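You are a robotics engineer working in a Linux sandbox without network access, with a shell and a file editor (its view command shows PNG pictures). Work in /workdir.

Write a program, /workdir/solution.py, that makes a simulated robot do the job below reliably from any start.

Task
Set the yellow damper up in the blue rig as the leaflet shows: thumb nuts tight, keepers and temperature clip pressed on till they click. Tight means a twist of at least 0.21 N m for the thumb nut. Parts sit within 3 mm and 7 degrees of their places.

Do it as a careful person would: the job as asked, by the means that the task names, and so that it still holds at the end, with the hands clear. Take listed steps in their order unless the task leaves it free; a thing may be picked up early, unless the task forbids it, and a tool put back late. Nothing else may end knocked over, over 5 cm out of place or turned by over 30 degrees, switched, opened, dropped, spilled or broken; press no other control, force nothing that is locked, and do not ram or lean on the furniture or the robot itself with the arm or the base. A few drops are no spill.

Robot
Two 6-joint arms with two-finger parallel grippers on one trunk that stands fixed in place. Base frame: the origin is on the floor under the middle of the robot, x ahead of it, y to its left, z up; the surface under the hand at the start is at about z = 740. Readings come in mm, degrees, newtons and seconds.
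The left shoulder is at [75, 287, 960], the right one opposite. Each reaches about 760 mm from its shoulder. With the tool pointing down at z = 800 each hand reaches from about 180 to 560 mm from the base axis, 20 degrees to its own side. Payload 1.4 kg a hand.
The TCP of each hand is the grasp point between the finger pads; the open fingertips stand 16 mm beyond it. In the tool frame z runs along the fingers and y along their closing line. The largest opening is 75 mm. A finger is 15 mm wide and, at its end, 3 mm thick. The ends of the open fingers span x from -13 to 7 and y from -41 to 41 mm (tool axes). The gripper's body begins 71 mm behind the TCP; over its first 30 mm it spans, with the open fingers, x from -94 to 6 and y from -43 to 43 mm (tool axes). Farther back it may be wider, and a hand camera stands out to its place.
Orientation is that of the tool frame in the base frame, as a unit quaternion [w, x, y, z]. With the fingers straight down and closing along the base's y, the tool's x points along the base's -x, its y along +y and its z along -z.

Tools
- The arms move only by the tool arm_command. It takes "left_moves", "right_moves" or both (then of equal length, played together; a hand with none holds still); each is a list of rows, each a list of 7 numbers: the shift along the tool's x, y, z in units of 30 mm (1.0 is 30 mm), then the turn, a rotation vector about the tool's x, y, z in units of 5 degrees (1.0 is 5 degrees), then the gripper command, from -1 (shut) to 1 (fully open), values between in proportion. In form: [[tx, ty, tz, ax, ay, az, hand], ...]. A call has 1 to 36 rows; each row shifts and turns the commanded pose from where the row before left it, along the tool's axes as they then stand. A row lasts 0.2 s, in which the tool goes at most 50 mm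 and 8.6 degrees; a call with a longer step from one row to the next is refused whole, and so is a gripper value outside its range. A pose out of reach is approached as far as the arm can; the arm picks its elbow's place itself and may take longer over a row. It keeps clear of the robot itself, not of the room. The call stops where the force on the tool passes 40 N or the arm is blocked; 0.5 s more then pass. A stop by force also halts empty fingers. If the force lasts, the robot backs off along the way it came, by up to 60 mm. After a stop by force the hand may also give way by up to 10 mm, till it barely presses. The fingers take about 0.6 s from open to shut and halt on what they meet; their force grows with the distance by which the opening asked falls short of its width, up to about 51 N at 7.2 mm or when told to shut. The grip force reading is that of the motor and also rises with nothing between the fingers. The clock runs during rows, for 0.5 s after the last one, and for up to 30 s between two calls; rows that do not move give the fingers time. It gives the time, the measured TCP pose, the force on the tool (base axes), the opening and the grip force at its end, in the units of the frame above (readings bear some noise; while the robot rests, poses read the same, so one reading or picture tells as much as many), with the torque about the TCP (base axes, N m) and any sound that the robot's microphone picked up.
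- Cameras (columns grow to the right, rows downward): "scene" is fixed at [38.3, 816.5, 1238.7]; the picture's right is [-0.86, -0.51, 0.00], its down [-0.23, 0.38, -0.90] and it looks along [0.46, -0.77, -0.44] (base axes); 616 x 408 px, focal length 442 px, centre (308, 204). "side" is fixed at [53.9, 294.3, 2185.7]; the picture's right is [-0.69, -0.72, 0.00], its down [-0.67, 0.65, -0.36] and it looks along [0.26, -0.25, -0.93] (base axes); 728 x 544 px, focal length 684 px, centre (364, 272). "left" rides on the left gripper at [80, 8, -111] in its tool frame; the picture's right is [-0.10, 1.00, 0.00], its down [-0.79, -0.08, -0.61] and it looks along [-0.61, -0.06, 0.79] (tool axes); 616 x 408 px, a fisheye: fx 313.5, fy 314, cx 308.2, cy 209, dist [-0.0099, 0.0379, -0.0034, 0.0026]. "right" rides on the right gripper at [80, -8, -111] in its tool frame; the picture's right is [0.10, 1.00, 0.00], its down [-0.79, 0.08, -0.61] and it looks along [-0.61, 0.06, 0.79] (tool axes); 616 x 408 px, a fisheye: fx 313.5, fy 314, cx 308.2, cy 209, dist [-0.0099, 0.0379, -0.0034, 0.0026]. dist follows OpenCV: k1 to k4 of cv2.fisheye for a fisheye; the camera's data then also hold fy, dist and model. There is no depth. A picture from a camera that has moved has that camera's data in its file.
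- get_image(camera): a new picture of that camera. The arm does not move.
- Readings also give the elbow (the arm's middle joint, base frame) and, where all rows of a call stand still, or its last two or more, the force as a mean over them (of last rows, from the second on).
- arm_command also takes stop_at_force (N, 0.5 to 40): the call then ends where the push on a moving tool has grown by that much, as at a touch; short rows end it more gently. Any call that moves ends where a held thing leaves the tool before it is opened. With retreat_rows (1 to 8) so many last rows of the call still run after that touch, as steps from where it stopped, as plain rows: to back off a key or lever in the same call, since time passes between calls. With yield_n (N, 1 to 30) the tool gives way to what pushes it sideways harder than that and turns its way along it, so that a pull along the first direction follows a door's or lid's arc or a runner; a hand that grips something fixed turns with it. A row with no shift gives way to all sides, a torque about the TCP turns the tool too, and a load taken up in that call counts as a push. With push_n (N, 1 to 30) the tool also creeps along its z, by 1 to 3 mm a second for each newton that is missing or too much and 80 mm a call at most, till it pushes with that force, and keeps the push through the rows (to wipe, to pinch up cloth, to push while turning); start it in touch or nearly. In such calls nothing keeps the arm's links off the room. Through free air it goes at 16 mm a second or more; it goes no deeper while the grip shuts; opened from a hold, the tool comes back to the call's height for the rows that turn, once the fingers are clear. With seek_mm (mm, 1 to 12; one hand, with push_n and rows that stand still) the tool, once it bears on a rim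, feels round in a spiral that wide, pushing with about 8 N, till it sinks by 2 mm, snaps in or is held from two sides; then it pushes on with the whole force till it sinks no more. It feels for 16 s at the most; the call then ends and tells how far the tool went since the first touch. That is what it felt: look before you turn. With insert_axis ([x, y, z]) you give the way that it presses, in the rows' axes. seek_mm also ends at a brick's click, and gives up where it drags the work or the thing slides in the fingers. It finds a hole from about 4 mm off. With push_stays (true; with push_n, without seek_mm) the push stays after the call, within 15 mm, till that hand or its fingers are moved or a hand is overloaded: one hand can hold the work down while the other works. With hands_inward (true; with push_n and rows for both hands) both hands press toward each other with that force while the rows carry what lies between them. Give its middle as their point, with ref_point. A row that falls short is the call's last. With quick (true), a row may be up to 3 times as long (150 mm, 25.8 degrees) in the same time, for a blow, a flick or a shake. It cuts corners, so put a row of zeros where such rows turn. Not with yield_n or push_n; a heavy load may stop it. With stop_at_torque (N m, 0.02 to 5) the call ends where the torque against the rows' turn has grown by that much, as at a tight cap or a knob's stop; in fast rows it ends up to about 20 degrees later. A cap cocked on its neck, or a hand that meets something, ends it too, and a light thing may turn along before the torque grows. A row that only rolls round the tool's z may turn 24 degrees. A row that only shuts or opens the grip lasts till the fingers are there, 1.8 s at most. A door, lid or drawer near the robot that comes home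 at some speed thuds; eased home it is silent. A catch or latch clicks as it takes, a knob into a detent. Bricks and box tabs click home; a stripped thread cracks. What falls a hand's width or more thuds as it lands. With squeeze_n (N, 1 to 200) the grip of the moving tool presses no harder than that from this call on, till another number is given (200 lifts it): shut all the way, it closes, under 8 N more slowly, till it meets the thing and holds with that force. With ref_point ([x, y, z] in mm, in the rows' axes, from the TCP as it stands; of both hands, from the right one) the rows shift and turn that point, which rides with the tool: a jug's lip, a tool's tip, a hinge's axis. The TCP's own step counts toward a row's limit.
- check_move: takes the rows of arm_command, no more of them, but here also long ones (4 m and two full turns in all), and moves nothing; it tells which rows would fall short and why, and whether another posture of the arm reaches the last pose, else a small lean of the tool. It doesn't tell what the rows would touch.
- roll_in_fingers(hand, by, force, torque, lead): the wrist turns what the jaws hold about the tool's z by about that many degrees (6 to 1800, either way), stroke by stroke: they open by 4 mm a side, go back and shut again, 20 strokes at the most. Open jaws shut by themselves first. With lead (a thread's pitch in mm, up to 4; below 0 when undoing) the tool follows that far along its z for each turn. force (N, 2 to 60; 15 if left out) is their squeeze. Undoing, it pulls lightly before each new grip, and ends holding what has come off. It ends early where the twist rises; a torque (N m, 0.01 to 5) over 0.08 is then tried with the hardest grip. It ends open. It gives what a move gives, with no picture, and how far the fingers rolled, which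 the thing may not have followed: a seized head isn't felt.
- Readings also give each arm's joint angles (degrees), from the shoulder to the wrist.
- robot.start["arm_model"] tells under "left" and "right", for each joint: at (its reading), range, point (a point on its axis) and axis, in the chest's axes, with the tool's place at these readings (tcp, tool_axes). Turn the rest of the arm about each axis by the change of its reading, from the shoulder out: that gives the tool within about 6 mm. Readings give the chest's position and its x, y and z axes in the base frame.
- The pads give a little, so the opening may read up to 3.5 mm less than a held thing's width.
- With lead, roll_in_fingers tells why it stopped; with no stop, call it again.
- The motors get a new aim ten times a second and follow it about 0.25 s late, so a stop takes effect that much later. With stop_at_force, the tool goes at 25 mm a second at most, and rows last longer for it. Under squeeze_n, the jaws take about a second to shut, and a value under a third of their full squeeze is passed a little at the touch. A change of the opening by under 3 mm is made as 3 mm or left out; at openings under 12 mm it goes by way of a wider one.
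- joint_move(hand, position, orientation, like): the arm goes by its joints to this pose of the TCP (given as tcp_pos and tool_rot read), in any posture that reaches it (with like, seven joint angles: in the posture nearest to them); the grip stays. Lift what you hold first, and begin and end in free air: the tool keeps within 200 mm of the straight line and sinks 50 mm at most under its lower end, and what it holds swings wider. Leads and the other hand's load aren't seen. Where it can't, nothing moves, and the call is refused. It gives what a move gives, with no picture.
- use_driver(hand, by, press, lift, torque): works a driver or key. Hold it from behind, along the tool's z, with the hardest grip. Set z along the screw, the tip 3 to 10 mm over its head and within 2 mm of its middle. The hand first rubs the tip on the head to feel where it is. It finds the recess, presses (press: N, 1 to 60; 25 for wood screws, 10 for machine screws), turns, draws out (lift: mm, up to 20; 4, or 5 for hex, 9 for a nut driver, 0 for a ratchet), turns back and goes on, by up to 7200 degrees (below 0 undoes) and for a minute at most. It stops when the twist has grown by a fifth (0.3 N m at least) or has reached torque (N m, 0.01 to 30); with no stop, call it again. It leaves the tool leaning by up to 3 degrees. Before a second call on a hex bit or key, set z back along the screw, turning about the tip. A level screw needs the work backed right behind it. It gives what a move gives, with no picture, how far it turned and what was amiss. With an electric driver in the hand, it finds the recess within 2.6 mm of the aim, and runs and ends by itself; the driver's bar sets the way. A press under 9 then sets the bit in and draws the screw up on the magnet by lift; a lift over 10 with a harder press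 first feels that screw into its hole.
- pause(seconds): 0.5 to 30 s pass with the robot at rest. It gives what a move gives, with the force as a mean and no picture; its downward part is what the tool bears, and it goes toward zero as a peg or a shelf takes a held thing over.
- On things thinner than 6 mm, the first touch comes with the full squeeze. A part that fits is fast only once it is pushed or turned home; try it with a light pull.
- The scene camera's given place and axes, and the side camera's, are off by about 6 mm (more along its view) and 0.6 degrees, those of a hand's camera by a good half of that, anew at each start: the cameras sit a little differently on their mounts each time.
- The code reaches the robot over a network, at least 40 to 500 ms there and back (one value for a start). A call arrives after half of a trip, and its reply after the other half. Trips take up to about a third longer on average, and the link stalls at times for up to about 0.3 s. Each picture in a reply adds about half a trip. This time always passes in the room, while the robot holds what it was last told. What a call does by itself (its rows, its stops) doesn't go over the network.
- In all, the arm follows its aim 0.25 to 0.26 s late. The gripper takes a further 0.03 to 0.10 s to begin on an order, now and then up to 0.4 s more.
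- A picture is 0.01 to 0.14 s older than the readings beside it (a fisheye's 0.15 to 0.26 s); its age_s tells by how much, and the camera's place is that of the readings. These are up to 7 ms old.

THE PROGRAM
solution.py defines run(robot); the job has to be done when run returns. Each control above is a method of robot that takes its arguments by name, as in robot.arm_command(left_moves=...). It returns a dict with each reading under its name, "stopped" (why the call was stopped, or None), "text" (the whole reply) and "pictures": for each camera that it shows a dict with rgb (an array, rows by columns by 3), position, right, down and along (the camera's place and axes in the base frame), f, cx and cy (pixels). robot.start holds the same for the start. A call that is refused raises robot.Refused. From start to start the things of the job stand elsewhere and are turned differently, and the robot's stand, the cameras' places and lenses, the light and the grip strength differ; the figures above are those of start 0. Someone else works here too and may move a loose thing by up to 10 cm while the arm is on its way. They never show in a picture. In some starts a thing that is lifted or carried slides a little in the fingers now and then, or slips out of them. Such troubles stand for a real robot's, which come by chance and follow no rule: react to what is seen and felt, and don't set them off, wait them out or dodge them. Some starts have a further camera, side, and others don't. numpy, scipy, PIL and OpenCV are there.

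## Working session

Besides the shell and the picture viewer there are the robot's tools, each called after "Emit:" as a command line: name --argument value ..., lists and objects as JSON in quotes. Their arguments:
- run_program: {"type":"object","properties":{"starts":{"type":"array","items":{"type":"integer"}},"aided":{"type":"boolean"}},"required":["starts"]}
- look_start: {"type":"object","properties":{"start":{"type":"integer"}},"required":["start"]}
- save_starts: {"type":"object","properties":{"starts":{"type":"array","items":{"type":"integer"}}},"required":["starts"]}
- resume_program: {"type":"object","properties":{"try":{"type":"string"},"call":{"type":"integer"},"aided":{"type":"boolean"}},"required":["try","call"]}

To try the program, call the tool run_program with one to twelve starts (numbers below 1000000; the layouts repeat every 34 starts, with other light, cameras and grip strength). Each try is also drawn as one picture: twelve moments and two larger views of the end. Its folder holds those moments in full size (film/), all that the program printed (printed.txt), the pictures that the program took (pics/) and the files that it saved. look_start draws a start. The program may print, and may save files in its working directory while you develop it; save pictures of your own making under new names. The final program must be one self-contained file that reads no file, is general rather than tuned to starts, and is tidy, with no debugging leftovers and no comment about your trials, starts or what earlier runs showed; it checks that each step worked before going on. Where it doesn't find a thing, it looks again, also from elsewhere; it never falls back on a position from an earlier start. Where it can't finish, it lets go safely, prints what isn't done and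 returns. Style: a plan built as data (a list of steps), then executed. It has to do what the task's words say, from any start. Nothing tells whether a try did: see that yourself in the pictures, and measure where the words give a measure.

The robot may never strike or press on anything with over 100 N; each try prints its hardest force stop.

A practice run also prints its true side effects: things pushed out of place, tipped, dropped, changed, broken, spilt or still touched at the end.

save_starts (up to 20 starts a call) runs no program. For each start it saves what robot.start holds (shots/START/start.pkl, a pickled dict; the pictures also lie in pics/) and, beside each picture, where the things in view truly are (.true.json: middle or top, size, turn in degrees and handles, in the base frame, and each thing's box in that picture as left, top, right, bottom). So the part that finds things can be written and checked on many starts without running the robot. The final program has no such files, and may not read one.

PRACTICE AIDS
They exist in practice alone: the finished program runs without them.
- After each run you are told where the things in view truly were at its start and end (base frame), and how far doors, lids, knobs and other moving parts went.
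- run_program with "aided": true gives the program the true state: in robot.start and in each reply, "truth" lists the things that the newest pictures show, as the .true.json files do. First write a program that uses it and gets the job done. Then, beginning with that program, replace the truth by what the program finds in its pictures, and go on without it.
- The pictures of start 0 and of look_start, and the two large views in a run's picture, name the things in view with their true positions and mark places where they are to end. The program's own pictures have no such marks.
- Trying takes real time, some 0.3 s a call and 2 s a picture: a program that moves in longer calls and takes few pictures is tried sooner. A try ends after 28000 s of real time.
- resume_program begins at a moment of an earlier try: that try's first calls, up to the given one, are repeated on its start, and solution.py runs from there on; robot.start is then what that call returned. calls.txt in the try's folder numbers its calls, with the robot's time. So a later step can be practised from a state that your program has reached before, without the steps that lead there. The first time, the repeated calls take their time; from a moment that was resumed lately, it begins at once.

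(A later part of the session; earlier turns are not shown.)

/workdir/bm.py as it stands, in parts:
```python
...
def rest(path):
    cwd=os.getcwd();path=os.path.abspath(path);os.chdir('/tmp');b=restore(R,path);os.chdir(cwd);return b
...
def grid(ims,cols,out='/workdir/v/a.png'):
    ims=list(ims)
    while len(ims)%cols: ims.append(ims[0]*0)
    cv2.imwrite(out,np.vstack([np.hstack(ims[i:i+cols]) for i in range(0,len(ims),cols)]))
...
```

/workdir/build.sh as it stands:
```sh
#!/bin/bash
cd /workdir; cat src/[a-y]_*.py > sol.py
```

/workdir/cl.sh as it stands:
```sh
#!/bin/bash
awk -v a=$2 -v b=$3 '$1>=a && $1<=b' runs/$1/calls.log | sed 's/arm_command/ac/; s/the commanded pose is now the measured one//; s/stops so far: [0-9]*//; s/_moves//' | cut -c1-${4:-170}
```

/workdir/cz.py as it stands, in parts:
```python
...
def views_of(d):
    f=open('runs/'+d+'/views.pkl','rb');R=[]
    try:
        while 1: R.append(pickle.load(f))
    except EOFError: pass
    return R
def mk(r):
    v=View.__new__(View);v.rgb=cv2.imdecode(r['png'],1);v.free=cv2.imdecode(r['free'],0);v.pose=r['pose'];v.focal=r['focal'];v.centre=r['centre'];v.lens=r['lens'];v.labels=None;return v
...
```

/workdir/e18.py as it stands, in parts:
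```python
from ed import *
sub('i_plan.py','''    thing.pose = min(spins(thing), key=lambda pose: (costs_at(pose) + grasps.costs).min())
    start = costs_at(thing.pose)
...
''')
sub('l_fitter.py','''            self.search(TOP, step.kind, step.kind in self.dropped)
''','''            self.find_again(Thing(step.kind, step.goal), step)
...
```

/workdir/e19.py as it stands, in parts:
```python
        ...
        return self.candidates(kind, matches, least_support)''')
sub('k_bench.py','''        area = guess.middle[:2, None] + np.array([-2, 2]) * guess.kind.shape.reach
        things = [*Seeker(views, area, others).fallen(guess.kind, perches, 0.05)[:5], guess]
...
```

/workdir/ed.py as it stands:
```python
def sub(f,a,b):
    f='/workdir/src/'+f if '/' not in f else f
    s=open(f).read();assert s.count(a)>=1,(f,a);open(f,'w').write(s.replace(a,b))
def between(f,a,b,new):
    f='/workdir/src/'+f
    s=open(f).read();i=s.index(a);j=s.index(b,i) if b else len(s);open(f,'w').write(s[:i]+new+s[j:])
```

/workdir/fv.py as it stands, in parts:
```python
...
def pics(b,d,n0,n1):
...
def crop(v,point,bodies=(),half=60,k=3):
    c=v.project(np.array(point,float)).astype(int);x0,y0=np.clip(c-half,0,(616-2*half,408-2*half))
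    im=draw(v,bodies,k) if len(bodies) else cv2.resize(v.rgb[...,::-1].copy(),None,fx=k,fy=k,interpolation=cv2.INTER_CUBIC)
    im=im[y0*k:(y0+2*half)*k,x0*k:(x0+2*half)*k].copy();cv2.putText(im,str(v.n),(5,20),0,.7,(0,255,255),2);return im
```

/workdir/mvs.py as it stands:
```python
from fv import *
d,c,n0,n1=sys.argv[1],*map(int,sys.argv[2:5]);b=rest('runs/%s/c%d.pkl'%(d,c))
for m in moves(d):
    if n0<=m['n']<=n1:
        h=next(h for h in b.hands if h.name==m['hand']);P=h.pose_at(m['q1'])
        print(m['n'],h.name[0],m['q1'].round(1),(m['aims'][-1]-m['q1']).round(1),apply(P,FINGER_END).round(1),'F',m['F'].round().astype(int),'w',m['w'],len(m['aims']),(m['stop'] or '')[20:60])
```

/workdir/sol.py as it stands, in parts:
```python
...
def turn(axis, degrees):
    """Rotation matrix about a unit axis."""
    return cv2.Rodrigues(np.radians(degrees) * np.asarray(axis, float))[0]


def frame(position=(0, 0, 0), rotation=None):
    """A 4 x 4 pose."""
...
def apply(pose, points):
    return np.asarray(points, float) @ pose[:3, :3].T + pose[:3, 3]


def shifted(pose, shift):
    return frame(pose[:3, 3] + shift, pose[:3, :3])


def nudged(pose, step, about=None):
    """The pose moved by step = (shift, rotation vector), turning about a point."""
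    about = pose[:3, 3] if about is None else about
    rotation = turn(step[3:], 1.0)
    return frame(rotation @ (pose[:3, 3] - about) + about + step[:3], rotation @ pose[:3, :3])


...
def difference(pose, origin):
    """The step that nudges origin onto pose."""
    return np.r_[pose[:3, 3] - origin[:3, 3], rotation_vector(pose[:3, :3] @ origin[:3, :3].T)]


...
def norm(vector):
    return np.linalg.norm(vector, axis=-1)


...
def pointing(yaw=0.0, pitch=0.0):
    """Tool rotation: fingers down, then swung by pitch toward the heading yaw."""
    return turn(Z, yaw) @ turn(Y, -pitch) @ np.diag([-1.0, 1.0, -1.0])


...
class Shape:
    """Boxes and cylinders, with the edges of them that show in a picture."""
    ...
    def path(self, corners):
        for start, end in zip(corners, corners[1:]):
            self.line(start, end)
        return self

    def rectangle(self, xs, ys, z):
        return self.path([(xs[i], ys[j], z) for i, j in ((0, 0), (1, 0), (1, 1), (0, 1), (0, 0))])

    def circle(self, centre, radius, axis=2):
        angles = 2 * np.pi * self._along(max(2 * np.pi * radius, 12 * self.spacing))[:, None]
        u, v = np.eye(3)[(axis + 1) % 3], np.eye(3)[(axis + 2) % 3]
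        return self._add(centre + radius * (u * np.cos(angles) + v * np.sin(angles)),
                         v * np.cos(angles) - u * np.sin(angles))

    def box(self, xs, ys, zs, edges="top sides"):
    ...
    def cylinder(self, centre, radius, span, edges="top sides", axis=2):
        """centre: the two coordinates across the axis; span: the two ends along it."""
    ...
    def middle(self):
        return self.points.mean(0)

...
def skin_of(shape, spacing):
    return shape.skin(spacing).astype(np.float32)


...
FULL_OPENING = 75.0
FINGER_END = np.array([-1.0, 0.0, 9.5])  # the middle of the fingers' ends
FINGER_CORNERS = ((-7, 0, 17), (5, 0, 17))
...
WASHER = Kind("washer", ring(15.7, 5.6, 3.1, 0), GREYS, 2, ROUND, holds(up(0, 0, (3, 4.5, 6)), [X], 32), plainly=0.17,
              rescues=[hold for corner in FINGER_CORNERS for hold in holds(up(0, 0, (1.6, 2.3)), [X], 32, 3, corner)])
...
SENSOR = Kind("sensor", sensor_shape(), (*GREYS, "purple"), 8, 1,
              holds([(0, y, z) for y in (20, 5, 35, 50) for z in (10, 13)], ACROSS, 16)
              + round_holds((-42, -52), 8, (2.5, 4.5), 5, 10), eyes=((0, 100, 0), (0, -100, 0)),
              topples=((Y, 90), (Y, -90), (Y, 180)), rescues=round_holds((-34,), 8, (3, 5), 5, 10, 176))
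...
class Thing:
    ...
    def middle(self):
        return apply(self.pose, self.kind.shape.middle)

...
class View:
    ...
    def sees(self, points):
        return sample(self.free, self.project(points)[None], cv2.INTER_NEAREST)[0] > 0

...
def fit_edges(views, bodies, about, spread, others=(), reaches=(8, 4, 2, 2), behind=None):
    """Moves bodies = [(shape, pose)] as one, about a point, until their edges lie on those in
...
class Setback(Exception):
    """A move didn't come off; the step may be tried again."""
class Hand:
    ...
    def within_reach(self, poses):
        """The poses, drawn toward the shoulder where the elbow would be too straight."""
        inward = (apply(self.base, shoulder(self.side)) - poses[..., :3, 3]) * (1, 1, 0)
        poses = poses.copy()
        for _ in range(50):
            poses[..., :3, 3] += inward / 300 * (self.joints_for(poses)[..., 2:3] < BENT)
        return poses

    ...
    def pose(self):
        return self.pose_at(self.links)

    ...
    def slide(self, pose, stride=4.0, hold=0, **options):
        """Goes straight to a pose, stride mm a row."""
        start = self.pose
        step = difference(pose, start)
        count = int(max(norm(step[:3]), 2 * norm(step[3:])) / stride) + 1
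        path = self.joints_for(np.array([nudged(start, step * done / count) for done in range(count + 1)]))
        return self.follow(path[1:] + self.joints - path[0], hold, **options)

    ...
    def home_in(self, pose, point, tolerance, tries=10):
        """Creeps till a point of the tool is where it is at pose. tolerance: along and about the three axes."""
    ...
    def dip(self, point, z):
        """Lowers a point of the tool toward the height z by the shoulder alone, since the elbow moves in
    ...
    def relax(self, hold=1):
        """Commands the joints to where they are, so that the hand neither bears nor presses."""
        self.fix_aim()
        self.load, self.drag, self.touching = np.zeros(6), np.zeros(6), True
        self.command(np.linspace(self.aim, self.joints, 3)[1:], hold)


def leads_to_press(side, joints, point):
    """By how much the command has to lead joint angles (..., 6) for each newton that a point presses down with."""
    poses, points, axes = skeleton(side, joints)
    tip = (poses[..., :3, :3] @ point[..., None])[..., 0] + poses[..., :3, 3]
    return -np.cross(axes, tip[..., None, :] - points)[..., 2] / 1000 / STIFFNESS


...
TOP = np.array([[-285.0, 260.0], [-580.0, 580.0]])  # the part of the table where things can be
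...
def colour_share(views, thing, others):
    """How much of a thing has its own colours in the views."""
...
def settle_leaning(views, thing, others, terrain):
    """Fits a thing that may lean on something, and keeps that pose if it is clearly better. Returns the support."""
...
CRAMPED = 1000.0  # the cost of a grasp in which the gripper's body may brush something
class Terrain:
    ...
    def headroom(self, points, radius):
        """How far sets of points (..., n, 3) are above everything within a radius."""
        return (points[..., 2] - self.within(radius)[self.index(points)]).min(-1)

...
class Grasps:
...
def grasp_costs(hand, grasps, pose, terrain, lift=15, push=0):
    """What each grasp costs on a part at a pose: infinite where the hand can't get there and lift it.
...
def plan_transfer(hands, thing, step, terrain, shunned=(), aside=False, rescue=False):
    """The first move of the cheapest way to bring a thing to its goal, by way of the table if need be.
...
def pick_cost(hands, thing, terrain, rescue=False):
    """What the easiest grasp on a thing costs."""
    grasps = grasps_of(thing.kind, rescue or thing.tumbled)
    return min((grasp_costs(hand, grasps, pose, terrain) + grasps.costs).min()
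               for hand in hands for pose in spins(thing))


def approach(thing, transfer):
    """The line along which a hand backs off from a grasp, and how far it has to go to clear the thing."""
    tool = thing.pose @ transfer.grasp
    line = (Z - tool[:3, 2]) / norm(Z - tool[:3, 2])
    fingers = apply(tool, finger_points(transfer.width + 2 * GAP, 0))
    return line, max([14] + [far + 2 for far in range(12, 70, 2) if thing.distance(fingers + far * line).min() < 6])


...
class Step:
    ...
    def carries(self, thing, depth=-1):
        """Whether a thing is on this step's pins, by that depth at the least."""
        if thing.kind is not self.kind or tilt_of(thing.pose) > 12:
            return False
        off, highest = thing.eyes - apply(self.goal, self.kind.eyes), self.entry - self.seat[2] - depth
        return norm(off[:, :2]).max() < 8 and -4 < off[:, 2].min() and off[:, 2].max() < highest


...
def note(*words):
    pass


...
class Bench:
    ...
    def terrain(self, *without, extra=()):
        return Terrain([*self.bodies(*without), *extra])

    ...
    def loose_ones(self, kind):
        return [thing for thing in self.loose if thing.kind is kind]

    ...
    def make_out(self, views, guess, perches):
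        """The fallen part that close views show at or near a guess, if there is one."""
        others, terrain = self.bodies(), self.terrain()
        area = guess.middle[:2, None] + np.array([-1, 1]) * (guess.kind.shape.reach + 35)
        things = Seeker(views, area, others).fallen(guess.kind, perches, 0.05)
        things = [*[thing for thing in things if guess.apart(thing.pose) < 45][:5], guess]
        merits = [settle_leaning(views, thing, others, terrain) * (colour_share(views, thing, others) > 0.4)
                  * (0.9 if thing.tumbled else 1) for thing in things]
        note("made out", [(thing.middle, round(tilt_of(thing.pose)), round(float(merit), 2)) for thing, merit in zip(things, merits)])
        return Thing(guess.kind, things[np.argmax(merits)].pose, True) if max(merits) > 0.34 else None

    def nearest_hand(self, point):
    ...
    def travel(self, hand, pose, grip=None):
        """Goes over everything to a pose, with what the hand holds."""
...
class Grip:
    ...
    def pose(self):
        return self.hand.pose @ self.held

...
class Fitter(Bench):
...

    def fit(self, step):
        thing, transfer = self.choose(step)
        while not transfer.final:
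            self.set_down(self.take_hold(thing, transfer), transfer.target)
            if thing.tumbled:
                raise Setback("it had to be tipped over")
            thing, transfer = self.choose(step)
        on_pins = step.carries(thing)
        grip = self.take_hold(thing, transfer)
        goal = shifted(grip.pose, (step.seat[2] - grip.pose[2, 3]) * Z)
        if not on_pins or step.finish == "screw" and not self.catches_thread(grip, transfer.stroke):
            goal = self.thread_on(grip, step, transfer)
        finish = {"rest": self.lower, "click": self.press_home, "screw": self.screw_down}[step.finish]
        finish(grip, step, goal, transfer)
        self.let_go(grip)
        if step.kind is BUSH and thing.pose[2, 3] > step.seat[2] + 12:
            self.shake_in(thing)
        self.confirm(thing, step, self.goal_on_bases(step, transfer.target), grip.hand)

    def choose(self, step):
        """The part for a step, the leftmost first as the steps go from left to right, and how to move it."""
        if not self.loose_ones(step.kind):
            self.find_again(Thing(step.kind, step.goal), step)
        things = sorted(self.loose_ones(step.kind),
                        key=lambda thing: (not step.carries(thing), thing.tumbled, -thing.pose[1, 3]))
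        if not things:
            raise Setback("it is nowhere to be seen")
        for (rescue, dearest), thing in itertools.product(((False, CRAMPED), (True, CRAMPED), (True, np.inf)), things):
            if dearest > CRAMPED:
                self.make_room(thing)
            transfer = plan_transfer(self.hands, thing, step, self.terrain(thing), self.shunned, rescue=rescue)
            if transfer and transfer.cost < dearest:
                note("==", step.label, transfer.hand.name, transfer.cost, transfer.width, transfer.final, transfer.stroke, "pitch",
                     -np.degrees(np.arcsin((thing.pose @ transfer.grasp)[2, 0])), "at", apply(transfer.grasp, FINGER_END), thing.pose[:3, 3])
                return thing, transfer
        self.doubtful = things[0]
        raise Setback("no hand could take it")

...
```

```bash
cd /workdir && python mvs.py 049_start126 4 270 290 | cut -c1-200; echo; python mvs.py 049_start126 16 1209 1222| cut -c1-200; echo; python mvs.py 049_start130 2 178 194| cut -c1-200; echo;  python mvs.py 049_start123 4 283 299| cut -c1-200
```

```text
271 r [-64.8  11.5  96.3  72.6  89.8  -0. ] [-0.5 -1.1  0.7  0.4 -0.6  0.6] [-331.6 -634.1  208.5] F [ 2 -3  0] w 39.0 32 
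274 l [ 31.8  68.9  50.8  12.6  71.6 -18.9] [ 0.1  1.2  0.7 -1.1 -0.7 -0.6] [  90.1 -150.1   24.3] F [0 0 2] w 26.3 40 
277 l [ 30.8  71.6  45.3  11.6  71.6 -19.3] [-0.2  1.3 -0.7  0.3  0.3 -0.4] [ 114.  -152.2   33. ] F [-6  3  1] w 26.3 4 
278 l [ 30.8  71.9  44.7  13.4  71.4 -19.1] [-0.2  1.  -0.1  1.1 -0.6  0.8] [ 109.4 -150.1   29.4] F [-2  0  1] w 26.3 3 
279 l [ 30.8  71.8  45.   14.3  71.3 -18.8] [-0.2  1.4 -0.3  0.5 -0.6  0.6] [ 105.4 -148.3   26.5] F [-4  3  1] w 26.3 3 
280 l [ 30.8  72.2  44.9  14.2  71.2 -18.8] [-0.2  1.3 -0.3 -1.3 -0.5  0.6] [ 104.8 -148.4   23.1] F [-5  2  1] w 26.3 3 
281 l [ 30.8  72.3  44.7  12.4  71.2 -18.9] [-0.2  1.2 -0.1 -0.5 -0.5 -0.6] [ 111.  -151.7   27.4] F [-3  1  1] w 26.3 3 
282 l [ 30.8  72.4  44.5  12.9  71.2 -18.9] [-0.2  1.1  0.1  1.2 -0.5 -0.6] [ 110.  -151.2   26.4] F [1 0 2] w 26.3 3 
283 l [ 30.8  72.4  44.7  13.8  71.2 -18.9] [-0.2  1.1 -0.1  1.  -0.5 -0.6] [ 106.3 -148.9   22.9] F [-2  1  2] w 26.3 3 
284 l [ 31.5  74.7  43.4  13.   72.4 -18.8] [ 0.2  1.5 -1.4 -0.3  0.4  0.1] [ 105.2 -153.3    7.3] F [-5  4  1] w 26.3 4 
285 l [ 31.5  75.1  42.2  11.9  72.1 -18.8] [ 0.2  1.1 -0.2 -0.7 -0.9  0.2] [ 111.6 -158.5   13.5] F [-1  1  1] w 26.3 3 
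286 l [ 31.5  75.   42.7  12.6  72.  -18.8] [ 0.2  1.2 -0.7  0.4 -0.9  0.4] [ 107.4 -156.2    9.5] F [-7  4  0] w 26.3 3 
287 l [ 31.1  75.2  42.4  12.2  71.4 -18.8] [-0.3  1.1 -0.4 -1.  -0.7  0.6] [ 111.2 -155.2   11.5] F [-6  3  1] w 26.3 3 
288 l [ 31.   75.3  41.7  11.5  70.9 -18.8] [-0.2  1.   0.3 -0.3 -0.2  0.6] [ 115.3 -158.2   17. ] F [-2  0  2] w 0.0 1 
289 l [ 31.   75.1  42.   11.3  70.9 -18.5] [-0.2  1.1 -0.  -0.1 -0.2  0.3] [ 114.8 -158.1   17. ] F [-5  3  1] w 26.0 1 
290 l [ 31.1  75.4  41.3  11.9  71.  -18.6] [-0.1 -0.3  0.8 -0.5 -0.1  0.1] [ 115.1 -158.7   17.5] F [ 4 -2  0] w 26.0 2 

1209 l [56.1 60.7 59.7 17.9 85.4 -5.1] [ 0.1  1.4  0.8 -1.3 -0.5 -0.6] [-104.3 -281.6   38.9] F [-1  1  2] w 60.1 42 
1212 l [54.9 63.4 57.8 16.1 85.5 -5.6] [-0.2  1.6 -1.4 -0.8  0.2 -0.5] [ -88.2 -280.9   25.7] F [-4  6  0] w 60.1 5 
1213 l [54.9 63.5 57.7 16.2 85.5 -5.4] [-0.2  1.5 -1.3  0.7 -0.1  0.6] [ -88.5 -281.    25.2] F [-3  5  1] w 60.1 3 
1214 l [54.9 63.6 57.6 16.3 85.4 -5.3] [-0.2  1.4 -1.2  1.  -0.4  0.6] [ -88.7 -281.1   25. ] F [-3  4  1] w 60.1 3 
1215 l [54.9 63.6 57.5 17.  85.  -5.2] [-0.2  1.4 -1.   0.8 -0.4  0.6] [ -90.6 -279.8   24.2] F [-4  6  1] w 60.1 3 
1216 l [55.2 66.  55.8 16.2 85.9 -5.1] [ 0.4  1.5 -1.2 -0.7  0.7  0.3] [ -89.5 -283.6   10.7] F [-4  6  1] w 60.1 4 
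1217 l [55.5 66.2 55.2 16.1 86.  -5.1] [ 0.3  1.3 -0.6 -0.9  0.6  0.3] [ -89.9 -287.2   12.4] F [-2  4  2] w 60.1 3 
1218 l [55.5 66.2 55.2 16.1 86.1 -5.1] [ 0.3  1.3 -0.6 -0.9  0.5  0.3] [ -89.8 -287.4   12.6] F [-3  4  1] w 47.8 1 
1221 l [55.3 64.  55.2 20.4 86.  -5.1] [ 0.1 -0.  -0.4 -0.2  0.  -0. ] [ -93.7 -278.1   27.9] F [ 1 -1 -1] w 47.8 2 
1222 l [55.2 62.1 53.  24.8 86.  -5.2] [ 0.  -2.6 -2.   0.2 -0.1  0. ] [ -93.8 -276.4   52.2] F [-2  0 -4] w 47.8 6 

178 r [-65.1  11.6  96.7  72.2  90.   -0.2] [-0.2 -1.1  0.4  0.7  0.7  0.9] [-339.7 -633.4  205.6] F [ 2 -2  0] w 66.6 35 
180 l [-15.5  34.7 106.6  19.5  89.4   1.9] [ 0.5  1.1  0.9 -1.1  0.6  0.4] [-58.4 327.5  33.4] F [-1  0  2] w 39.1 17 
183 l [-15.4  36.4 106.2  16.9  90.8   1.8] [ 0.1  1.2 -1.  -0.9  0.6  0.5] [-50.7 333.9  25.3] F [-3  0  1] w 39.1 4 
184 l [-15.4  36.6 105.6  16.8  90.6   1.9] [ 0.1  1.  -0.4 -1.1 -0.7  0.4] [-46.9 334.3  26.2] F [-2 -2  1] w 39.1 3 
185 l [-15.5  36.6 105.6  17.1  90.1   1.9] [ 0.2  1.  -0.4  0.3 -0.4  0.4] [-48.  332.9  26. ] F [-2 -1  0] w 39.1 3 
186 l [-15.5  36.6 105.6  17.2  90.6   1.9] [ 0.1  1.  -0.4  0.7  0.7  0.4] [-48.5 334.3  26. ] F [-2 -1  0] w 39.1 3 
187 l [-15.5  36.7 105.5  17.2  90.6   1.9] [ 0.2  1.  -0.4  1.1  0.7  0.4] [-48.6 334.5  25.9] F [-1  0  1] w 39.1 3 
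188 l [-15.4  36.7 105.5  17.8  90.9   1.9] [ 0.   0.9 -0.3  0.9  0.4  0.4] [-51.1 333.8  25.4] F [-2  0  0] w 39.1 3 
189 l [-15.7  38.7 106.5  15.2  90.    1.9] [-0.2  1.2  0.7 -1.  -0.7  0.4] [-53.8 332.7   9.1] F [1 0 1] w 39.1 4 
190 l [-15.8  38.7 106.6  15.   89.9   1.9] [-0.3  1.1  0.6 -2.2 -0.6  0.4] [-53.6 332.7   8.8] F [ 0 -2  5] w 39.0 3 
191 l [-15.9  38.8 106.6  15.   89.8   1.8] [-0.4  1.1  0.6 -3.6 -0.5  0.5] [-53.5 333.    8.8] F [-2 -2  7] w 39.0 3 
192 l [-15.9  38.7 106.6  14.9  90.1   2. ] [-0.4  1.2  0.6 -4.9  0.8  0.3] [-53.4 333.8   9. ] F [-3 -1  6] w 38.9 3 
193 l [-15.8  38.7 106.6  14.8  90.2   2.2] [-0.4  1.1  0.6 -6.1  1.   0.1] [-53. 334.   9.] F [-2 -2  7] w 38.9 3 
194 l [-15.8  38.7 106.6  15.1  90.    2.3] [-0.   0.1  0.  -0.3  0.2 -0.1] [-53.7 333.1   9.3] F [ 0 -1  3] w 39.0 2 

283 r [ 58.6  51.7  86.5  29.1  49.3 -40. ] [ 0.4  1.2  0.3 -0.4  0.6  0.5] [-255.2   23.9   15.7] F [ 1 -2  3] w 36.0 1 
284 r [ 58.6  48.1  85.5  34.   49.1 -40. ] [ 0.4 -3.5 -2.6 -0.4 -2.1  0.8] [-256.5   22.8   45.7] F [ 1 -1 -7] w 36.0 6 
286 r [  4.1  20.4 133.8  29.3  47.5 -63.9] [-0.2 -0.2  0.  -0.3 -4.5 -0.1] [-170.2 -318.8   43.5] F [ 0  0 -4] w 36.3 24 
289 r [  4.8  24.6 134.   25.3  46.7 -62.9] [ 0.7  0.4 -1.2 -0.6 -1.6  0.9] [-171.  -313.1   25.9] F [-2 -2 -2] w 36.3 6 
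290 r [  5.2  24.7 133.8  25.   46.8 -62.9] [ 0.7  0.7 -1.  -0.9 -0.5  0.9] [-169.9 -311.7   25.5] F [-3 -2  0] w 36.0 3 
291 r [  5.2  24.9 133.7  24.9  46.8 -62.9] [ 0.6  0.9 -0.9 -1.   0.8  0.9] [-169.4 -311.5   24.8] F [-3 -2  2] w 36.0 3 
292 r [  5.2  25.2 133.6  24.9  46.9 -62.8] [ 0.6  1.  -0.8 -1.1  2.1  0.8] [-169.3 -311.6   24. ] F [-3 -1  2] w 36.0 3 
293 r [  5.3  25.5 133.5  24.9  47.3 -63. ] [ 0.5  0.9 -0.7 -1.1  3.  -0.2] [-169.9 -312.5   22.1] F [-2 -1  2] w 36.0 3 
294 r [  5.5  25.9 133.5  24.7  47.8 -63.3] [ 0.3  0.5 -0.7 -0.8  3.5  0.1] [-170.1 -313.1   19.6] F [-3  0  0] w 36.0 3 
295 r [  5.2  25.9 133.5  24.7  47.9 -63.1] [-0.5  0.5 -0.7 -0.8  3.7  1.2] [-169.4 -314.7   19.6] F [-4  2  2] w 36.0 3 
296 r [  5.2  25.9 133.5  24.8  47.5 -63.3] [-0.   0.  -0.  -0.1  0.4  0.2] [-170.2 -313.4   20.1] F [ 0  0 -2] w 36.0 2 
297 r [  5.3  25.9 133.5  24.8  47.5 -63.3] [-0.1  0.  -0.  -0.1  0.4  0.2] [-170.3 -313.2   20.1] F [-1  0  0] w 47.2 1 
298 r [  5.5  20.2 132.2  31.4  47.5 -63.2] [-0.1 -1.  -0.9  1.3  0.   0.1] [-169.6 -312.4   49.4] F [-1  0 -2] w 47.2 6 
```

```bash
cd /workdir && ./cl.sh 049_start126 1216 1224 300; grep -h "blocked" runs/04[6789]_*/calls.log | grep -v stop_at_torque | awk '{print $4,$5,$6,$7,$8,$9,$10}' | head -50; grep -c "blocked" runs/04[69]_*/calls.log | grep -v ":0"
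```

```text
1216 ac 2220.8 left [412.0, -221.3, 781.1] F[-3.6, 5.8, 0.8] T[0.06, 0.04, -0.01] w60.1 {'left': 5} 
1217 ac 2222.4 left [411.5, -224.8, 783.0] F[-1.9, 3.9, 1.5] T[0.03, 0.02, -0.06] w60.1 {'left': 5} 
1218 ac 2224.2 left [411.6, -225.0, 783.2] F[-2.7, 4.2, 1.2] T[0.0, 0.03, -0.06] w47.8 {'left': 2} 
1219 ac 2226.8 left [410.0, -220.5, 802.2] F[1.4, -0.8, -2.4] T[-0.04, -0.02, -0.01] w47.8 {'left': 7}  | stopped in row 7 (left hand): the arm was blocked; 
1220 joint_move 2227.5 left [409.2, -219.1, 800.8] F[0.3, -0.3, -1.7] T[-0.04, -0.04, -0.01] w47.8 {} 
1221 ac 2228.8 left [408.2, -216.3, 797.5] F[1.4, -1.2, -1.2] T[0.02, -0.02, -0.01] w47.8 {'left': 3} 
1222 ac 2230.7 left [408.5, -214.8, 821.6] F[-1.6, 0.2, -4.2] T[0.02, -0.06, -0.02] w47.8 {'left': 6} 
1223 joint_move 2231.5 left [408.0, -215.3, 824.6] F[-1.6, 1.6, -3.4] T[-0.04, -0.02, 0.0] w47.8 {} 
1224 ac 2234.6 left [344.8, -11.4, 799.6] F[1.5, -2.8, -3.3] T[0.03, 0.04, 0.06] w47.8 {'left': 12} 
left [516.2, 116.5, 842.6] F[0.6, -0.1, 6.2]
left [446.1, -23.5, 802.3] F[1.9, -0.6, 5.9]
left [446.1, -23.2, 802.6] F[1.1, 0.4, 5.5]
left [445.2, -22.6, 801.7] F[1.0, 1.0, 6.5]
left [445.1, -22.6, 801.6] F[1.5, 0.0, 6.9]
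left [564.2, 164.2, 847.0] F[-1.2, 0.5, 6.1]
left [564.9, 165.7, 846.8] F[-2.0, 1.3, 3.6]
right [764.5, -270.7, 805.2] F[1.1, 0.3, -1.7]
right [612.8, -29.3, 848.9] F[1.9, 1.0, -2.7]
left [410.0, -220.5, 802.2] F[1.4, -0.8, -2.4]
left [546.4, 173.4, 801.8] F[0.9, -0.9, 6.1]
runs/046_start81/calls.log:1
runs/049_start126/calls.log:1
runs/049_start151/calls.log:1
```

```bash
cd /workdir && cat > t_s4.py <<'E'
from fv import *
d='048_start110';b=rest('runs/%s/c11.pkl'%d);V=pics(b,d,902,1053);P=np.array([-101,-16.8,8.])
ims=[]
for q in (P+(3,100,0),P,P-(3,100,0)):
    W=sorted([v for v in V if v.sees(q[None])[0]],key=lambda v:norm(v.pose[:3,3]-q))
    ims+=[crop(v,q,[],50,3) for v in W[:8:2]]
V=pics(b,d,870,882);t=b.loose_ones(SENSOR)[0]
ims+=[crop(V[0],apply(t.pose,np.array(q)),[],50,3) for q in ((0,100,8.),(0,30,8.),(0,-40,8.),(0,-100,8.))]
grid(ims,4)
E
python t_s4.py; cat src/c_shape.py
```

```text
# ---------------------------------------------------------------- shapes

class Shape:
    """Boxes and cylinders, with the edges of them that show in a picture."""

    def __init__(self, spacing=2.0):
        self.spacing = spacing
        self.boxes, self.cylinders, self.outlines = [], [], []
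        self.points, self.tangents = np.zeros((0, 3)), np.zeros((0, 3))

    def _add(self, points, tangents):
        self.points = np.vstack([self.points, points])
        self.tangents = np.vstack([self.tangents, np.broadcast_to(tangents, points.shape)])
        return self

    def _along(self, length):
        count = max(2, int(length / self.spacing))
        return (np.arange(count) + 0.5) / count

    def line(self, start, end):
        start, span = np.array(start, float), np.subtract(end, start)
        return self._add(start + self._along(norm(span))[:, None] * span, span / norm(span))

    def path(self, corners):
        for start, end in zip(corners, corners[1:]):
            self.line(start, end)
        return self

    def rectangle(self, xs, ys, z):
        return self.path([(xs[i], ys[j], z) for i, j in ((0, 0), (1, 0), (1, 1), (0, 1), (0, 0))])

    def circle(self, centre, radius, axis=2):
        angles = 2 * np.pi * self._along(max(2 * np.pi * radius, 12 * self.spacing))[:, None]
        u, v = np.eye(3)[(axis + 1) % 3], np.eye(3)[(axis + 2) % 3]
        return self._add(centre + radius * (u * np.cos(angles) + v * np.sin(angles)),
                         v * np.cos(angles) - u * np.sin(angles))

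    def box(self, xs, ys, zs, edges="top sides"):
        self.boxes.append(np.array([xs, ys, zs], float).T)
        if "top" in edges:
            self.rectangle(xs, ys, zs[1])
        if "foot" in edges:
            self.rectangle(xs, ys, zs[0])
        if "sides" in edges:
            for x, y in itertools.product(xs, ys):
                self.line((x, y, zs[0]), (x, y, zs[1]))
        return self

    def cylinder(self, centre, radius, span, edges="top sides", axis=2):
        """centre: the two coordinates across the axis; span: the two ends along it."""
        foot, top = (np.insert(np.array(centre, float), axis, end) for end in span)
        self.cylinders.append((foot, radius, span[1] - span[0], axis))
        if "top" in edges:
            self.circle(top, radius, axis)
        if "foot" in edges:
            self.circle(foot, radius, axis)
        if "sides" in edges:
            self.outlines.append((foot + self._along(span[1] - span[0])[:, None] * (top - foot),
                                  radius, np.eye(3)[axis]))
        return self

    @property
    def reach(self):
        """How far the shape goes from its origin."""
        return norm(self.points).max()

    @property
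    def middle(self):
        return self.points.mean(0)

    def edges(self, eye):
        """Points and tangents of all edges, with the cylinders' outlines as seen from eye."""
        points, tangents = [self.points], [self.tangents]
        for spine, radius, axis in self.outlines:
            toward = eye - spine[0]
            toward = toward - (toward @ axis) * axis
            distance = norm(toward)
            if distance > 1.5 * radius:
                cosine = radius / distance
                across = np.cross(axis, toward) * np.sqrt(1 - cosine ** 2)
                for side in (1, -1):
                    points.append(spine + (toward * cosine + side * across) * cosine)
                    tangents.append(np.broadcast_to(axis, spine.shape))
        return np.vstack(points), np.vstack(tangents)

    def hides(self, eye, points, grow=-0.25):
        """Which of the points lie behind the solids, grown by a margin, as seen from eye."""
        rays = points - eye
        rays = np.where(np.abs(rays) < 1e-9, 1e-9, rays)
        hidden = np.zeros(len(points), bool)
        for low, high in self.boxes:
            first, second = (low - grow - eye) / rays, (high + grow - eye) / rays
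            enter, leave = np.minimum(first, second).max(1), np.maximum(first, second).min(1)
            hidden |= (enter < leave) & (enter < 1) & (leave > 0)
        for foot, radius, length, axis in self.cylinders:
            across = [(axis + 1) % 3, (axis + 2) % 3]
            start, step = (eye - foot)[across], rays[:, across]
            a, b = (step * step).sum(1), step @ start
            root = np.sqrt(np.maximum(b * b - a * (start @ start - (radius + grow) ** 2), 0))
            first = (foot[axis] - grow - eye[axis]) / rays[:, axis]
            second = (foot[axis] + length + grow - eye[axis]) / rays[:, axis]
            enter = np.maximum(np.minimum(first, second), (-b - root) / a)
            leave = np.minimum(np.maximum(first, second), (-b + root) / a)
            hidden |= (enter < leave) & (enter < 1) & (leave > 0)
        return hidden

    def skin(self, spacing):
        """Points all over the solids' surfaces."""
        def steps(low, high):
            return np.linspace(low, high, int(np.ceil((high - low) / spacing)) + 1)

        faces = []
        for box, axis in itertools.product(self.boxes, range(3)):
            lines = [box[:, axis] if other == axis else steps(*box[:, other]) for other in range(3)]
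            faces.append(np.stack(np.meshgrid(*lines), -1).reshape(-1, 3))
        for foot, radius, length, axis in self.cylinders:
            rims = [(radius, along) for along in steps(0, length)]
            rims += itertools.product(steps(0, radius)[:-1], (0, length))
            for size, along in rims:
                angles = steps(0, 2 * np.pi * size) / max(size, 1e-9)
                faces.append(foot + np.insert(size * np.c_[np.cos(angles), np.sin(angles)], axis, along, 1))
        return np.vstack(faces)

    def distance(self, points):
        """How far each point is from the solids (negative inside)."""
        nearest = np.full(points.shape[:-1], np.inf)
        gaps = [np.maximum(low - points, points - high) for low, high in self.boxes]
        for foot, radius, length, axis in self.cylinders:
            offset = points - foot
            gaps.append(np.stack([norm(np.delete(offset, axis, -1)) - radius,
                                  np.abs(offset[..., axis] - length / 2) - length / 2], -1))
        for gap in gaps:
            nearest = np.minimum(nearest, norm(np.maximum(gap, 0)) + np.minimum(gap.max(-1), 0))
        return nearest


@functools.cache
def skin_of(shape, spacing):
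    return shape.skin(spacing).astype(np.float32)
```

View /workdir/v/a.png

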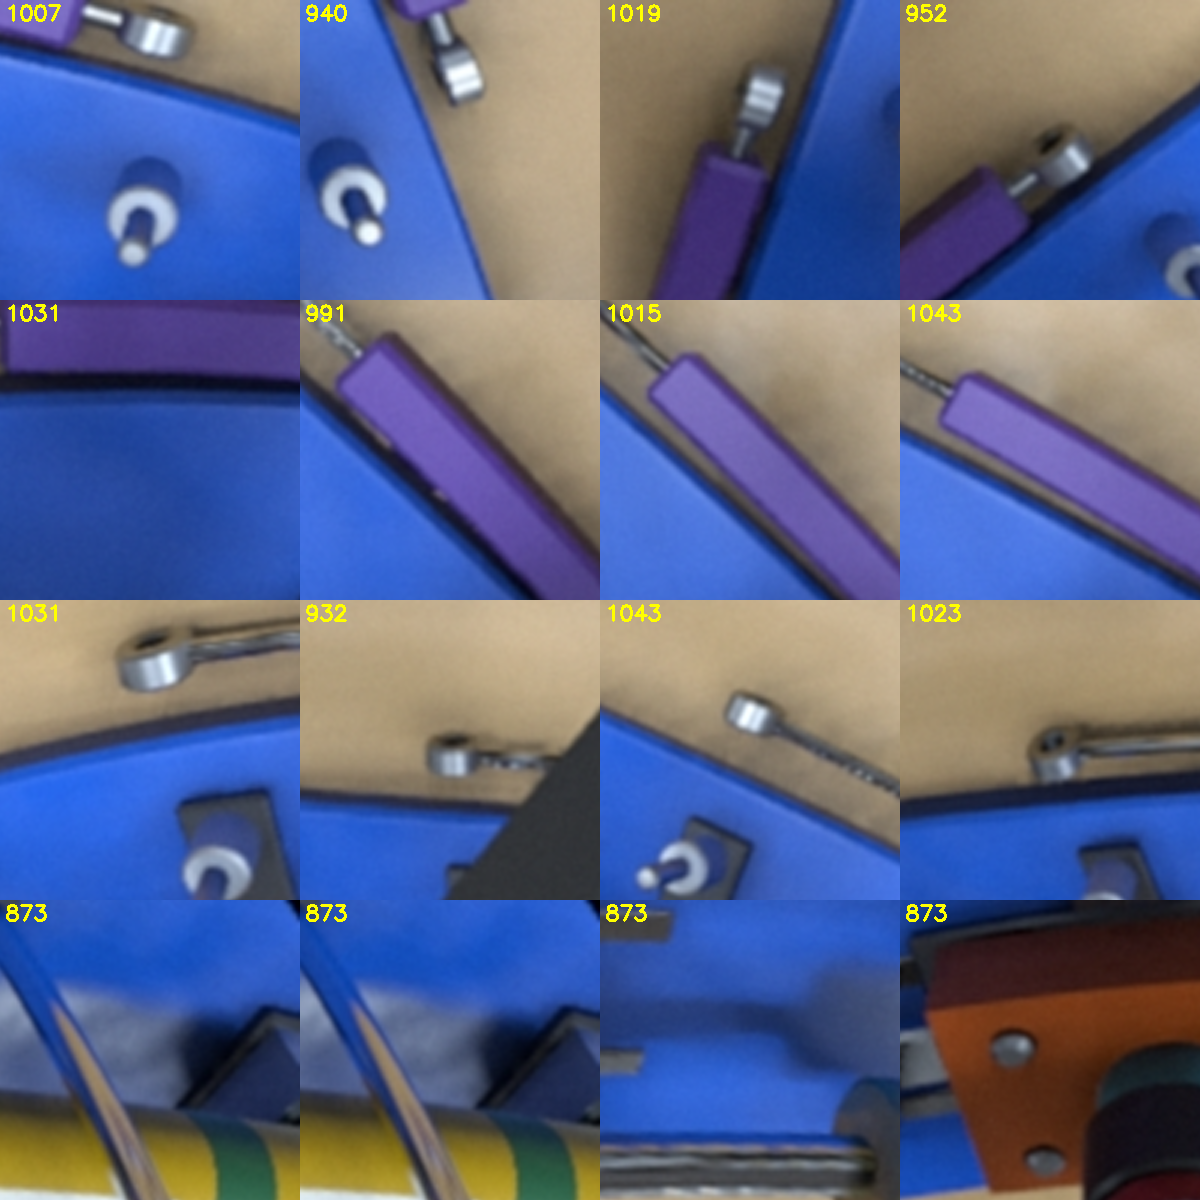

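```bash
cd /workdir && cat > e21.py <<'E'
from ed import *
sub('i_plan.py','''def approach(thing, transfer):''','''def plan_drag(hands, thing, terrain, cleared):
    """How shut fingers, pressed on top of a thing, can drag it to where it is easier to take: the hand, the tool's
    pose just over the thing, and the shift. cleared: the terrain without the thing."""
    skin = apply(thing.pose, skin_of(thing.kind.shape, 2.0))
    top = frame((*thing.middle[:2], skin[norm((skin - thing.middle)[:, :2]) < 8, 2].max(initial=0) + 2))
    touches = Grasps(WASHER, [frame(0 * Z, pointing(0, pitch)) @ frame(-np.array(FINGER_CORNERS[pitch < 0]))
                              for pitch in range(-40, 51, 10)], [0] * 10, [0] * 10)
    best, plan = CRAMPED, None
    for hand, yaw in itertools.product(hands, range(0, 360, 45)):
        shift = 40 * turn(Z, yaw) @ X
        way = skin + np.linspace(0.2, 1, 5)[:, None, None] * shift
        if cleared.headroom(way, 0).min() > -2 and way[..., 0].min() > TOP[0, 0] + 20:
            costs = grasp_costs(hand, touches, top, terrain) + grasp_costs(hand, touches, shifted(top, shift), cleared)
            costs += min(pick_cost(hands, Thing(thing.kind, shifted(thing.pose, shift)), cleared, True), 100)
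            if costs.min() < best:
                best, plan = costs.min(), (hand, top @ touches.poses.reshape(-1, 4, 4)[costs.argmin()], shift)
    return plan


def approach(thing, transfer):''')
sub('l_fitter.py','''    def fit(self, step):''','''    def drag(self, thing):
        """Drags a thing that no hand can take to a better place, if there is one."""
        plan = plan_drag(self.hands, thing, self.terrain(), self.terrain(thing))
        note("drag", thing.kind.name, thing.middle, plan and (plan[0].name, plan[2]))
        if plan:
            hand, tool, shift = plan
            hand.opening, thing.handled, self.doubtful = 0, True, thing
            self.travel(hand, hand.within_reach(shifted(tool, 25 * Z)))
            hand.slide(shifted(tool, 4 * Z), hold=1)
            hand.home_in(shifted(tool, 4 * Z), FINGER_END, (1.5, 1.5, 2, 3, 3, 3))
            hand.dip(FINGER_END, apply(tool, FINGER_END)[2] - 8)
            lead = 4 * leads_to_press(hand.side, hand.joints + hand.offsets, FINGER_END)
            note("on top", difference(hand.pose, tool))
            hand.slide(shifted(hand.pose, shift), 2.5, 1, touching=True, lead=lead, may_stop=True)
            note("dragged", difference(hand.pose, tool), hand.force)
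            hand.relax()
            hand.opening = FULL_OPENING / 4
            hand.slide(shifted(hand.pose, 30 * Z), 6)
            raise Setback("it had to be dragged clear")

    def fit(self, step):''')
sub('l_fitter.py','''            transfer = plan_transfer(self.hands, thing, step, self.terrain(thing), self.shunned, rescue=rescue)
            if transfer and transfer.cost < dearest:
''','''            transfer = plan_transfer(self.hands, thing, step, self.terrain(thing), self.shunned, rescue=rescue)
            if dearest > CRAMPED and not step.carries(thing) and not (transfer and transfer.cost < CRAMPED):
                self.drag(thing)
            if transfer and transfer.cost < dearest:
''')
sub('k_bench.py','''        merits = [settle_leaning(views, thing, others, terrain) * (colour_share(views, thing, others) > 0.4)
                  * (0.9 if thing.tumbled else 1) for thing in things]
''','''        merits = [settle_leaning(views, thing, others, terrain) * (0.9 if thing.tumbled else 1) for thing in things]
        shares = [colour_share(views, thing, others) for thing in things]
''')
sub('k_bench.py','''round(float(merit), 2)) for thing, merit in zip(things, merits)])
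        return Thing(guess.kind, things[np.argmax(merits)].pose, True) if max(merits) > 0.34 else None
''','''round(float(merit), 2), round(float(share), 2)) for thing, merit, share in zip(things, merits, shares)])
        scores = [merit * (1 + share) * (merit > 0.3 and share > 0.4) for merit, share in zip(merits, shares)]
        return Thing(guess.kind, things[np.argmax(scores)].pose, True) if max(scores) > 0.55 else None
''')
E
python e21.py; ./build.sh; cat t_held.py | head -30; python - <<'E'
import sys;sys.path.insert(0,'/workdir')
from sol import *
for p in (-30,30):
    R=pointing(0,p);print(p,[round((R@np.array(c))[2],1) for c in FINGER_CORNERS])
E
```

```text
from bm import *
from cz import views_of,mk
d=sys.argv[1];a,b_=int(sys.argv[2]),int(sys.argv[3]);o=None
b=rest(sys.argv[4]);o=np.r_[origin(b),740]
R_=views_of(d);rig=frame()
for i,r in enumerate(R_):
    if a<=r['n']<=b_ and r['tag']=='held':
        k,p=r['bodies'][0];rig=R_[i+1]['bodies'][0][1] if R_[i+1]['tag']=='rig' else frame();p=inverse(rig)@p
        c=apply(p,MID[k])+o;T=[t for t in r['truth'] if t['name']==TRUE[k]];t=min(T,key=lambda t:norm(c-t['centre']))
        base=R_[i+2]['bodies'][0] if R_[i+2]['tag']=='base' else None
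        bt=[t for t in r['truth'] if base and t['name']==TRUE[base[0]]]
        print(r['n'],'est',c,'true',t['centre'],'tilt est',tilt_of(p).round(1),'true',t['tilt'],'| base est',base and apply(inverse(rig)@base[1],MID[base[0]])+o,base and yaw_of(inverse(rig)@base[1]).round(1),[(t['centre'],t['yaw']+90) for t in bt])
-30 [np.float64(-18.2), np.float64(-12.2)]
30 [np.float64(-11.2), np.float64(-17.2)]
```

```bash
cd /workdir && python - <<'E'
from ed import *
sub('i_plan.py','FINGER_CORNERS[pitch < 0]','FINGER_CORNERS[pitch > 0]')
sub('l_fitter.py','''            hand.opening = FULL_OPENING / 4
            hand.slide(shifted(hand.pose, 30 * Z), 6)
''','''            hand.slide(shifted(hand.pose, 30 * Z), 6)
            hand.opening = FULL_OPENING / 2
''')
E
./build.sh; cat cz.py | head -20; cat > t_s5.py <<'E'
from fv import *
from cz import views_of,mk
def variant(k):
    shape = Shape(1.2)
    for y in (-100, 100):
        shape.cylinder((0, y), 7.3, (4.7, 11.3), "top" if k<2 else "top foot").circle((0, y, 11.3), 3.9)
        if k>=2: shape.circle((0,y,4.7),3.9)
    shape.spacing = 2.0
    shape.box((-8, 8), (-23, 85), (1.7, 14.2), "top foot sides").rectangle((-4.7, 4.7), (-0.2, 60.2), 15.9)
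    if k>=1: shape.box((-6.3, 6.3), (-23, 85), (0, 15.9), "top foot sides")
    return shape.cylinder((0, 8), 2.5, (-93, -23), "sides" if k==3 else "", 1)
if __name__=='__main__':
  S=[SENSOR.shape]+[variant(k) for k in (1,2,3)];out={}
  for d in sorted(glob.glob('runs/049_*')):
    for r in views_of(d[5:]):
        if r['tag'] in('held','pick look','after') and r['bodies'][0][0]=='sensor' and r['support']>.3:
            v=mk(r);p=r['bodies'][0][1];row=[]
            for s in S:
                f=fit_edges([v],[(s,p)],p[:3,3],(.8,.8,.8,.5,.5,.5),(),(6,3,2));row.append([f.support,norm(apply(nudged(p,f.step),np.array(SENSOR.eyes))-apply(p,np.array(SENSOR.eyes))).max()])
            out.setdefault(r['tag'],[]).append(row)
  for k,v in out.items(): v=np.array(v);print(k,len(v),'sup',v[...,0].mean(0),v[...,0].min(0),'shift',v[...,1].mean(0),v[...,1].max(0))
E
python t_s5.py
```

```text
from dev import *
def views_of(d):
    f=open('runs/'+d+'/views.pkl','rb');R=[]
    try:
        while 1: R.append(pickle.load(f))
    except EOFError: pass
    return R
def mk(r):
    v=View.__new__(View);v.rgb=cv2.imdecode(r['png'],1);v.free=cv2.imdecode(r['free'],0);v.pose=r['pose'];v.focal=r['focal'];v.centre=r['centre'];v.lens=r['lens'];v.labels=None;return v
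if __name__=='__main__':
    ims=[]
    for r in views_of('037_start0')+views_of('036_start0'):
        if r['bodies'][0][0]=='temperature clip' and len(ims)<12:
            v=mk(r);c=v.project(apply(r['bodies'][0][1],(0,0,24))).astype(int)
            x0,y0=np.clip(c-(85,85),0,(616-170,408-170))
            im=cv2.resize(v.rgb[y0:y0+170,x0:x0+170,::-1],None,fx=2.2,fy=2.2,interpolation=cv2.INTER_CUBIC)
            im=(255*(im/255.)**.7).astype(np.uint8)
            cv2.putText(im,str(r['n']),(5,18),0,.6,(0,255,255),2);ims.append(im)
    cv2.imwrite('v/a.png',np.vstack([np.hstack(ims[i:i+4]) for i in range(0,12,4)]))
pick look 16 sup [0.7  0.57 0.57 0.54] [0.64 0.47 0.47 0.46] shift [0.44 0.53 0.52 0.59] [1.9  2.13 2.21 2.23]
held 31 sup [0.59 0.51 0.51 0.5 ] [0.45 0.35 0.35 0.36] shift [0.24 0.52 0.56 0.58] [0.55 0.98 1.02 0.94]
after 22 sup [0.64 0.57 0.57 0.57] [0.5  0.51 0.51 0.52] shift [0.41 0.29 0.33 0.35] [1.13 0.62 0.59 0.6 ]
```

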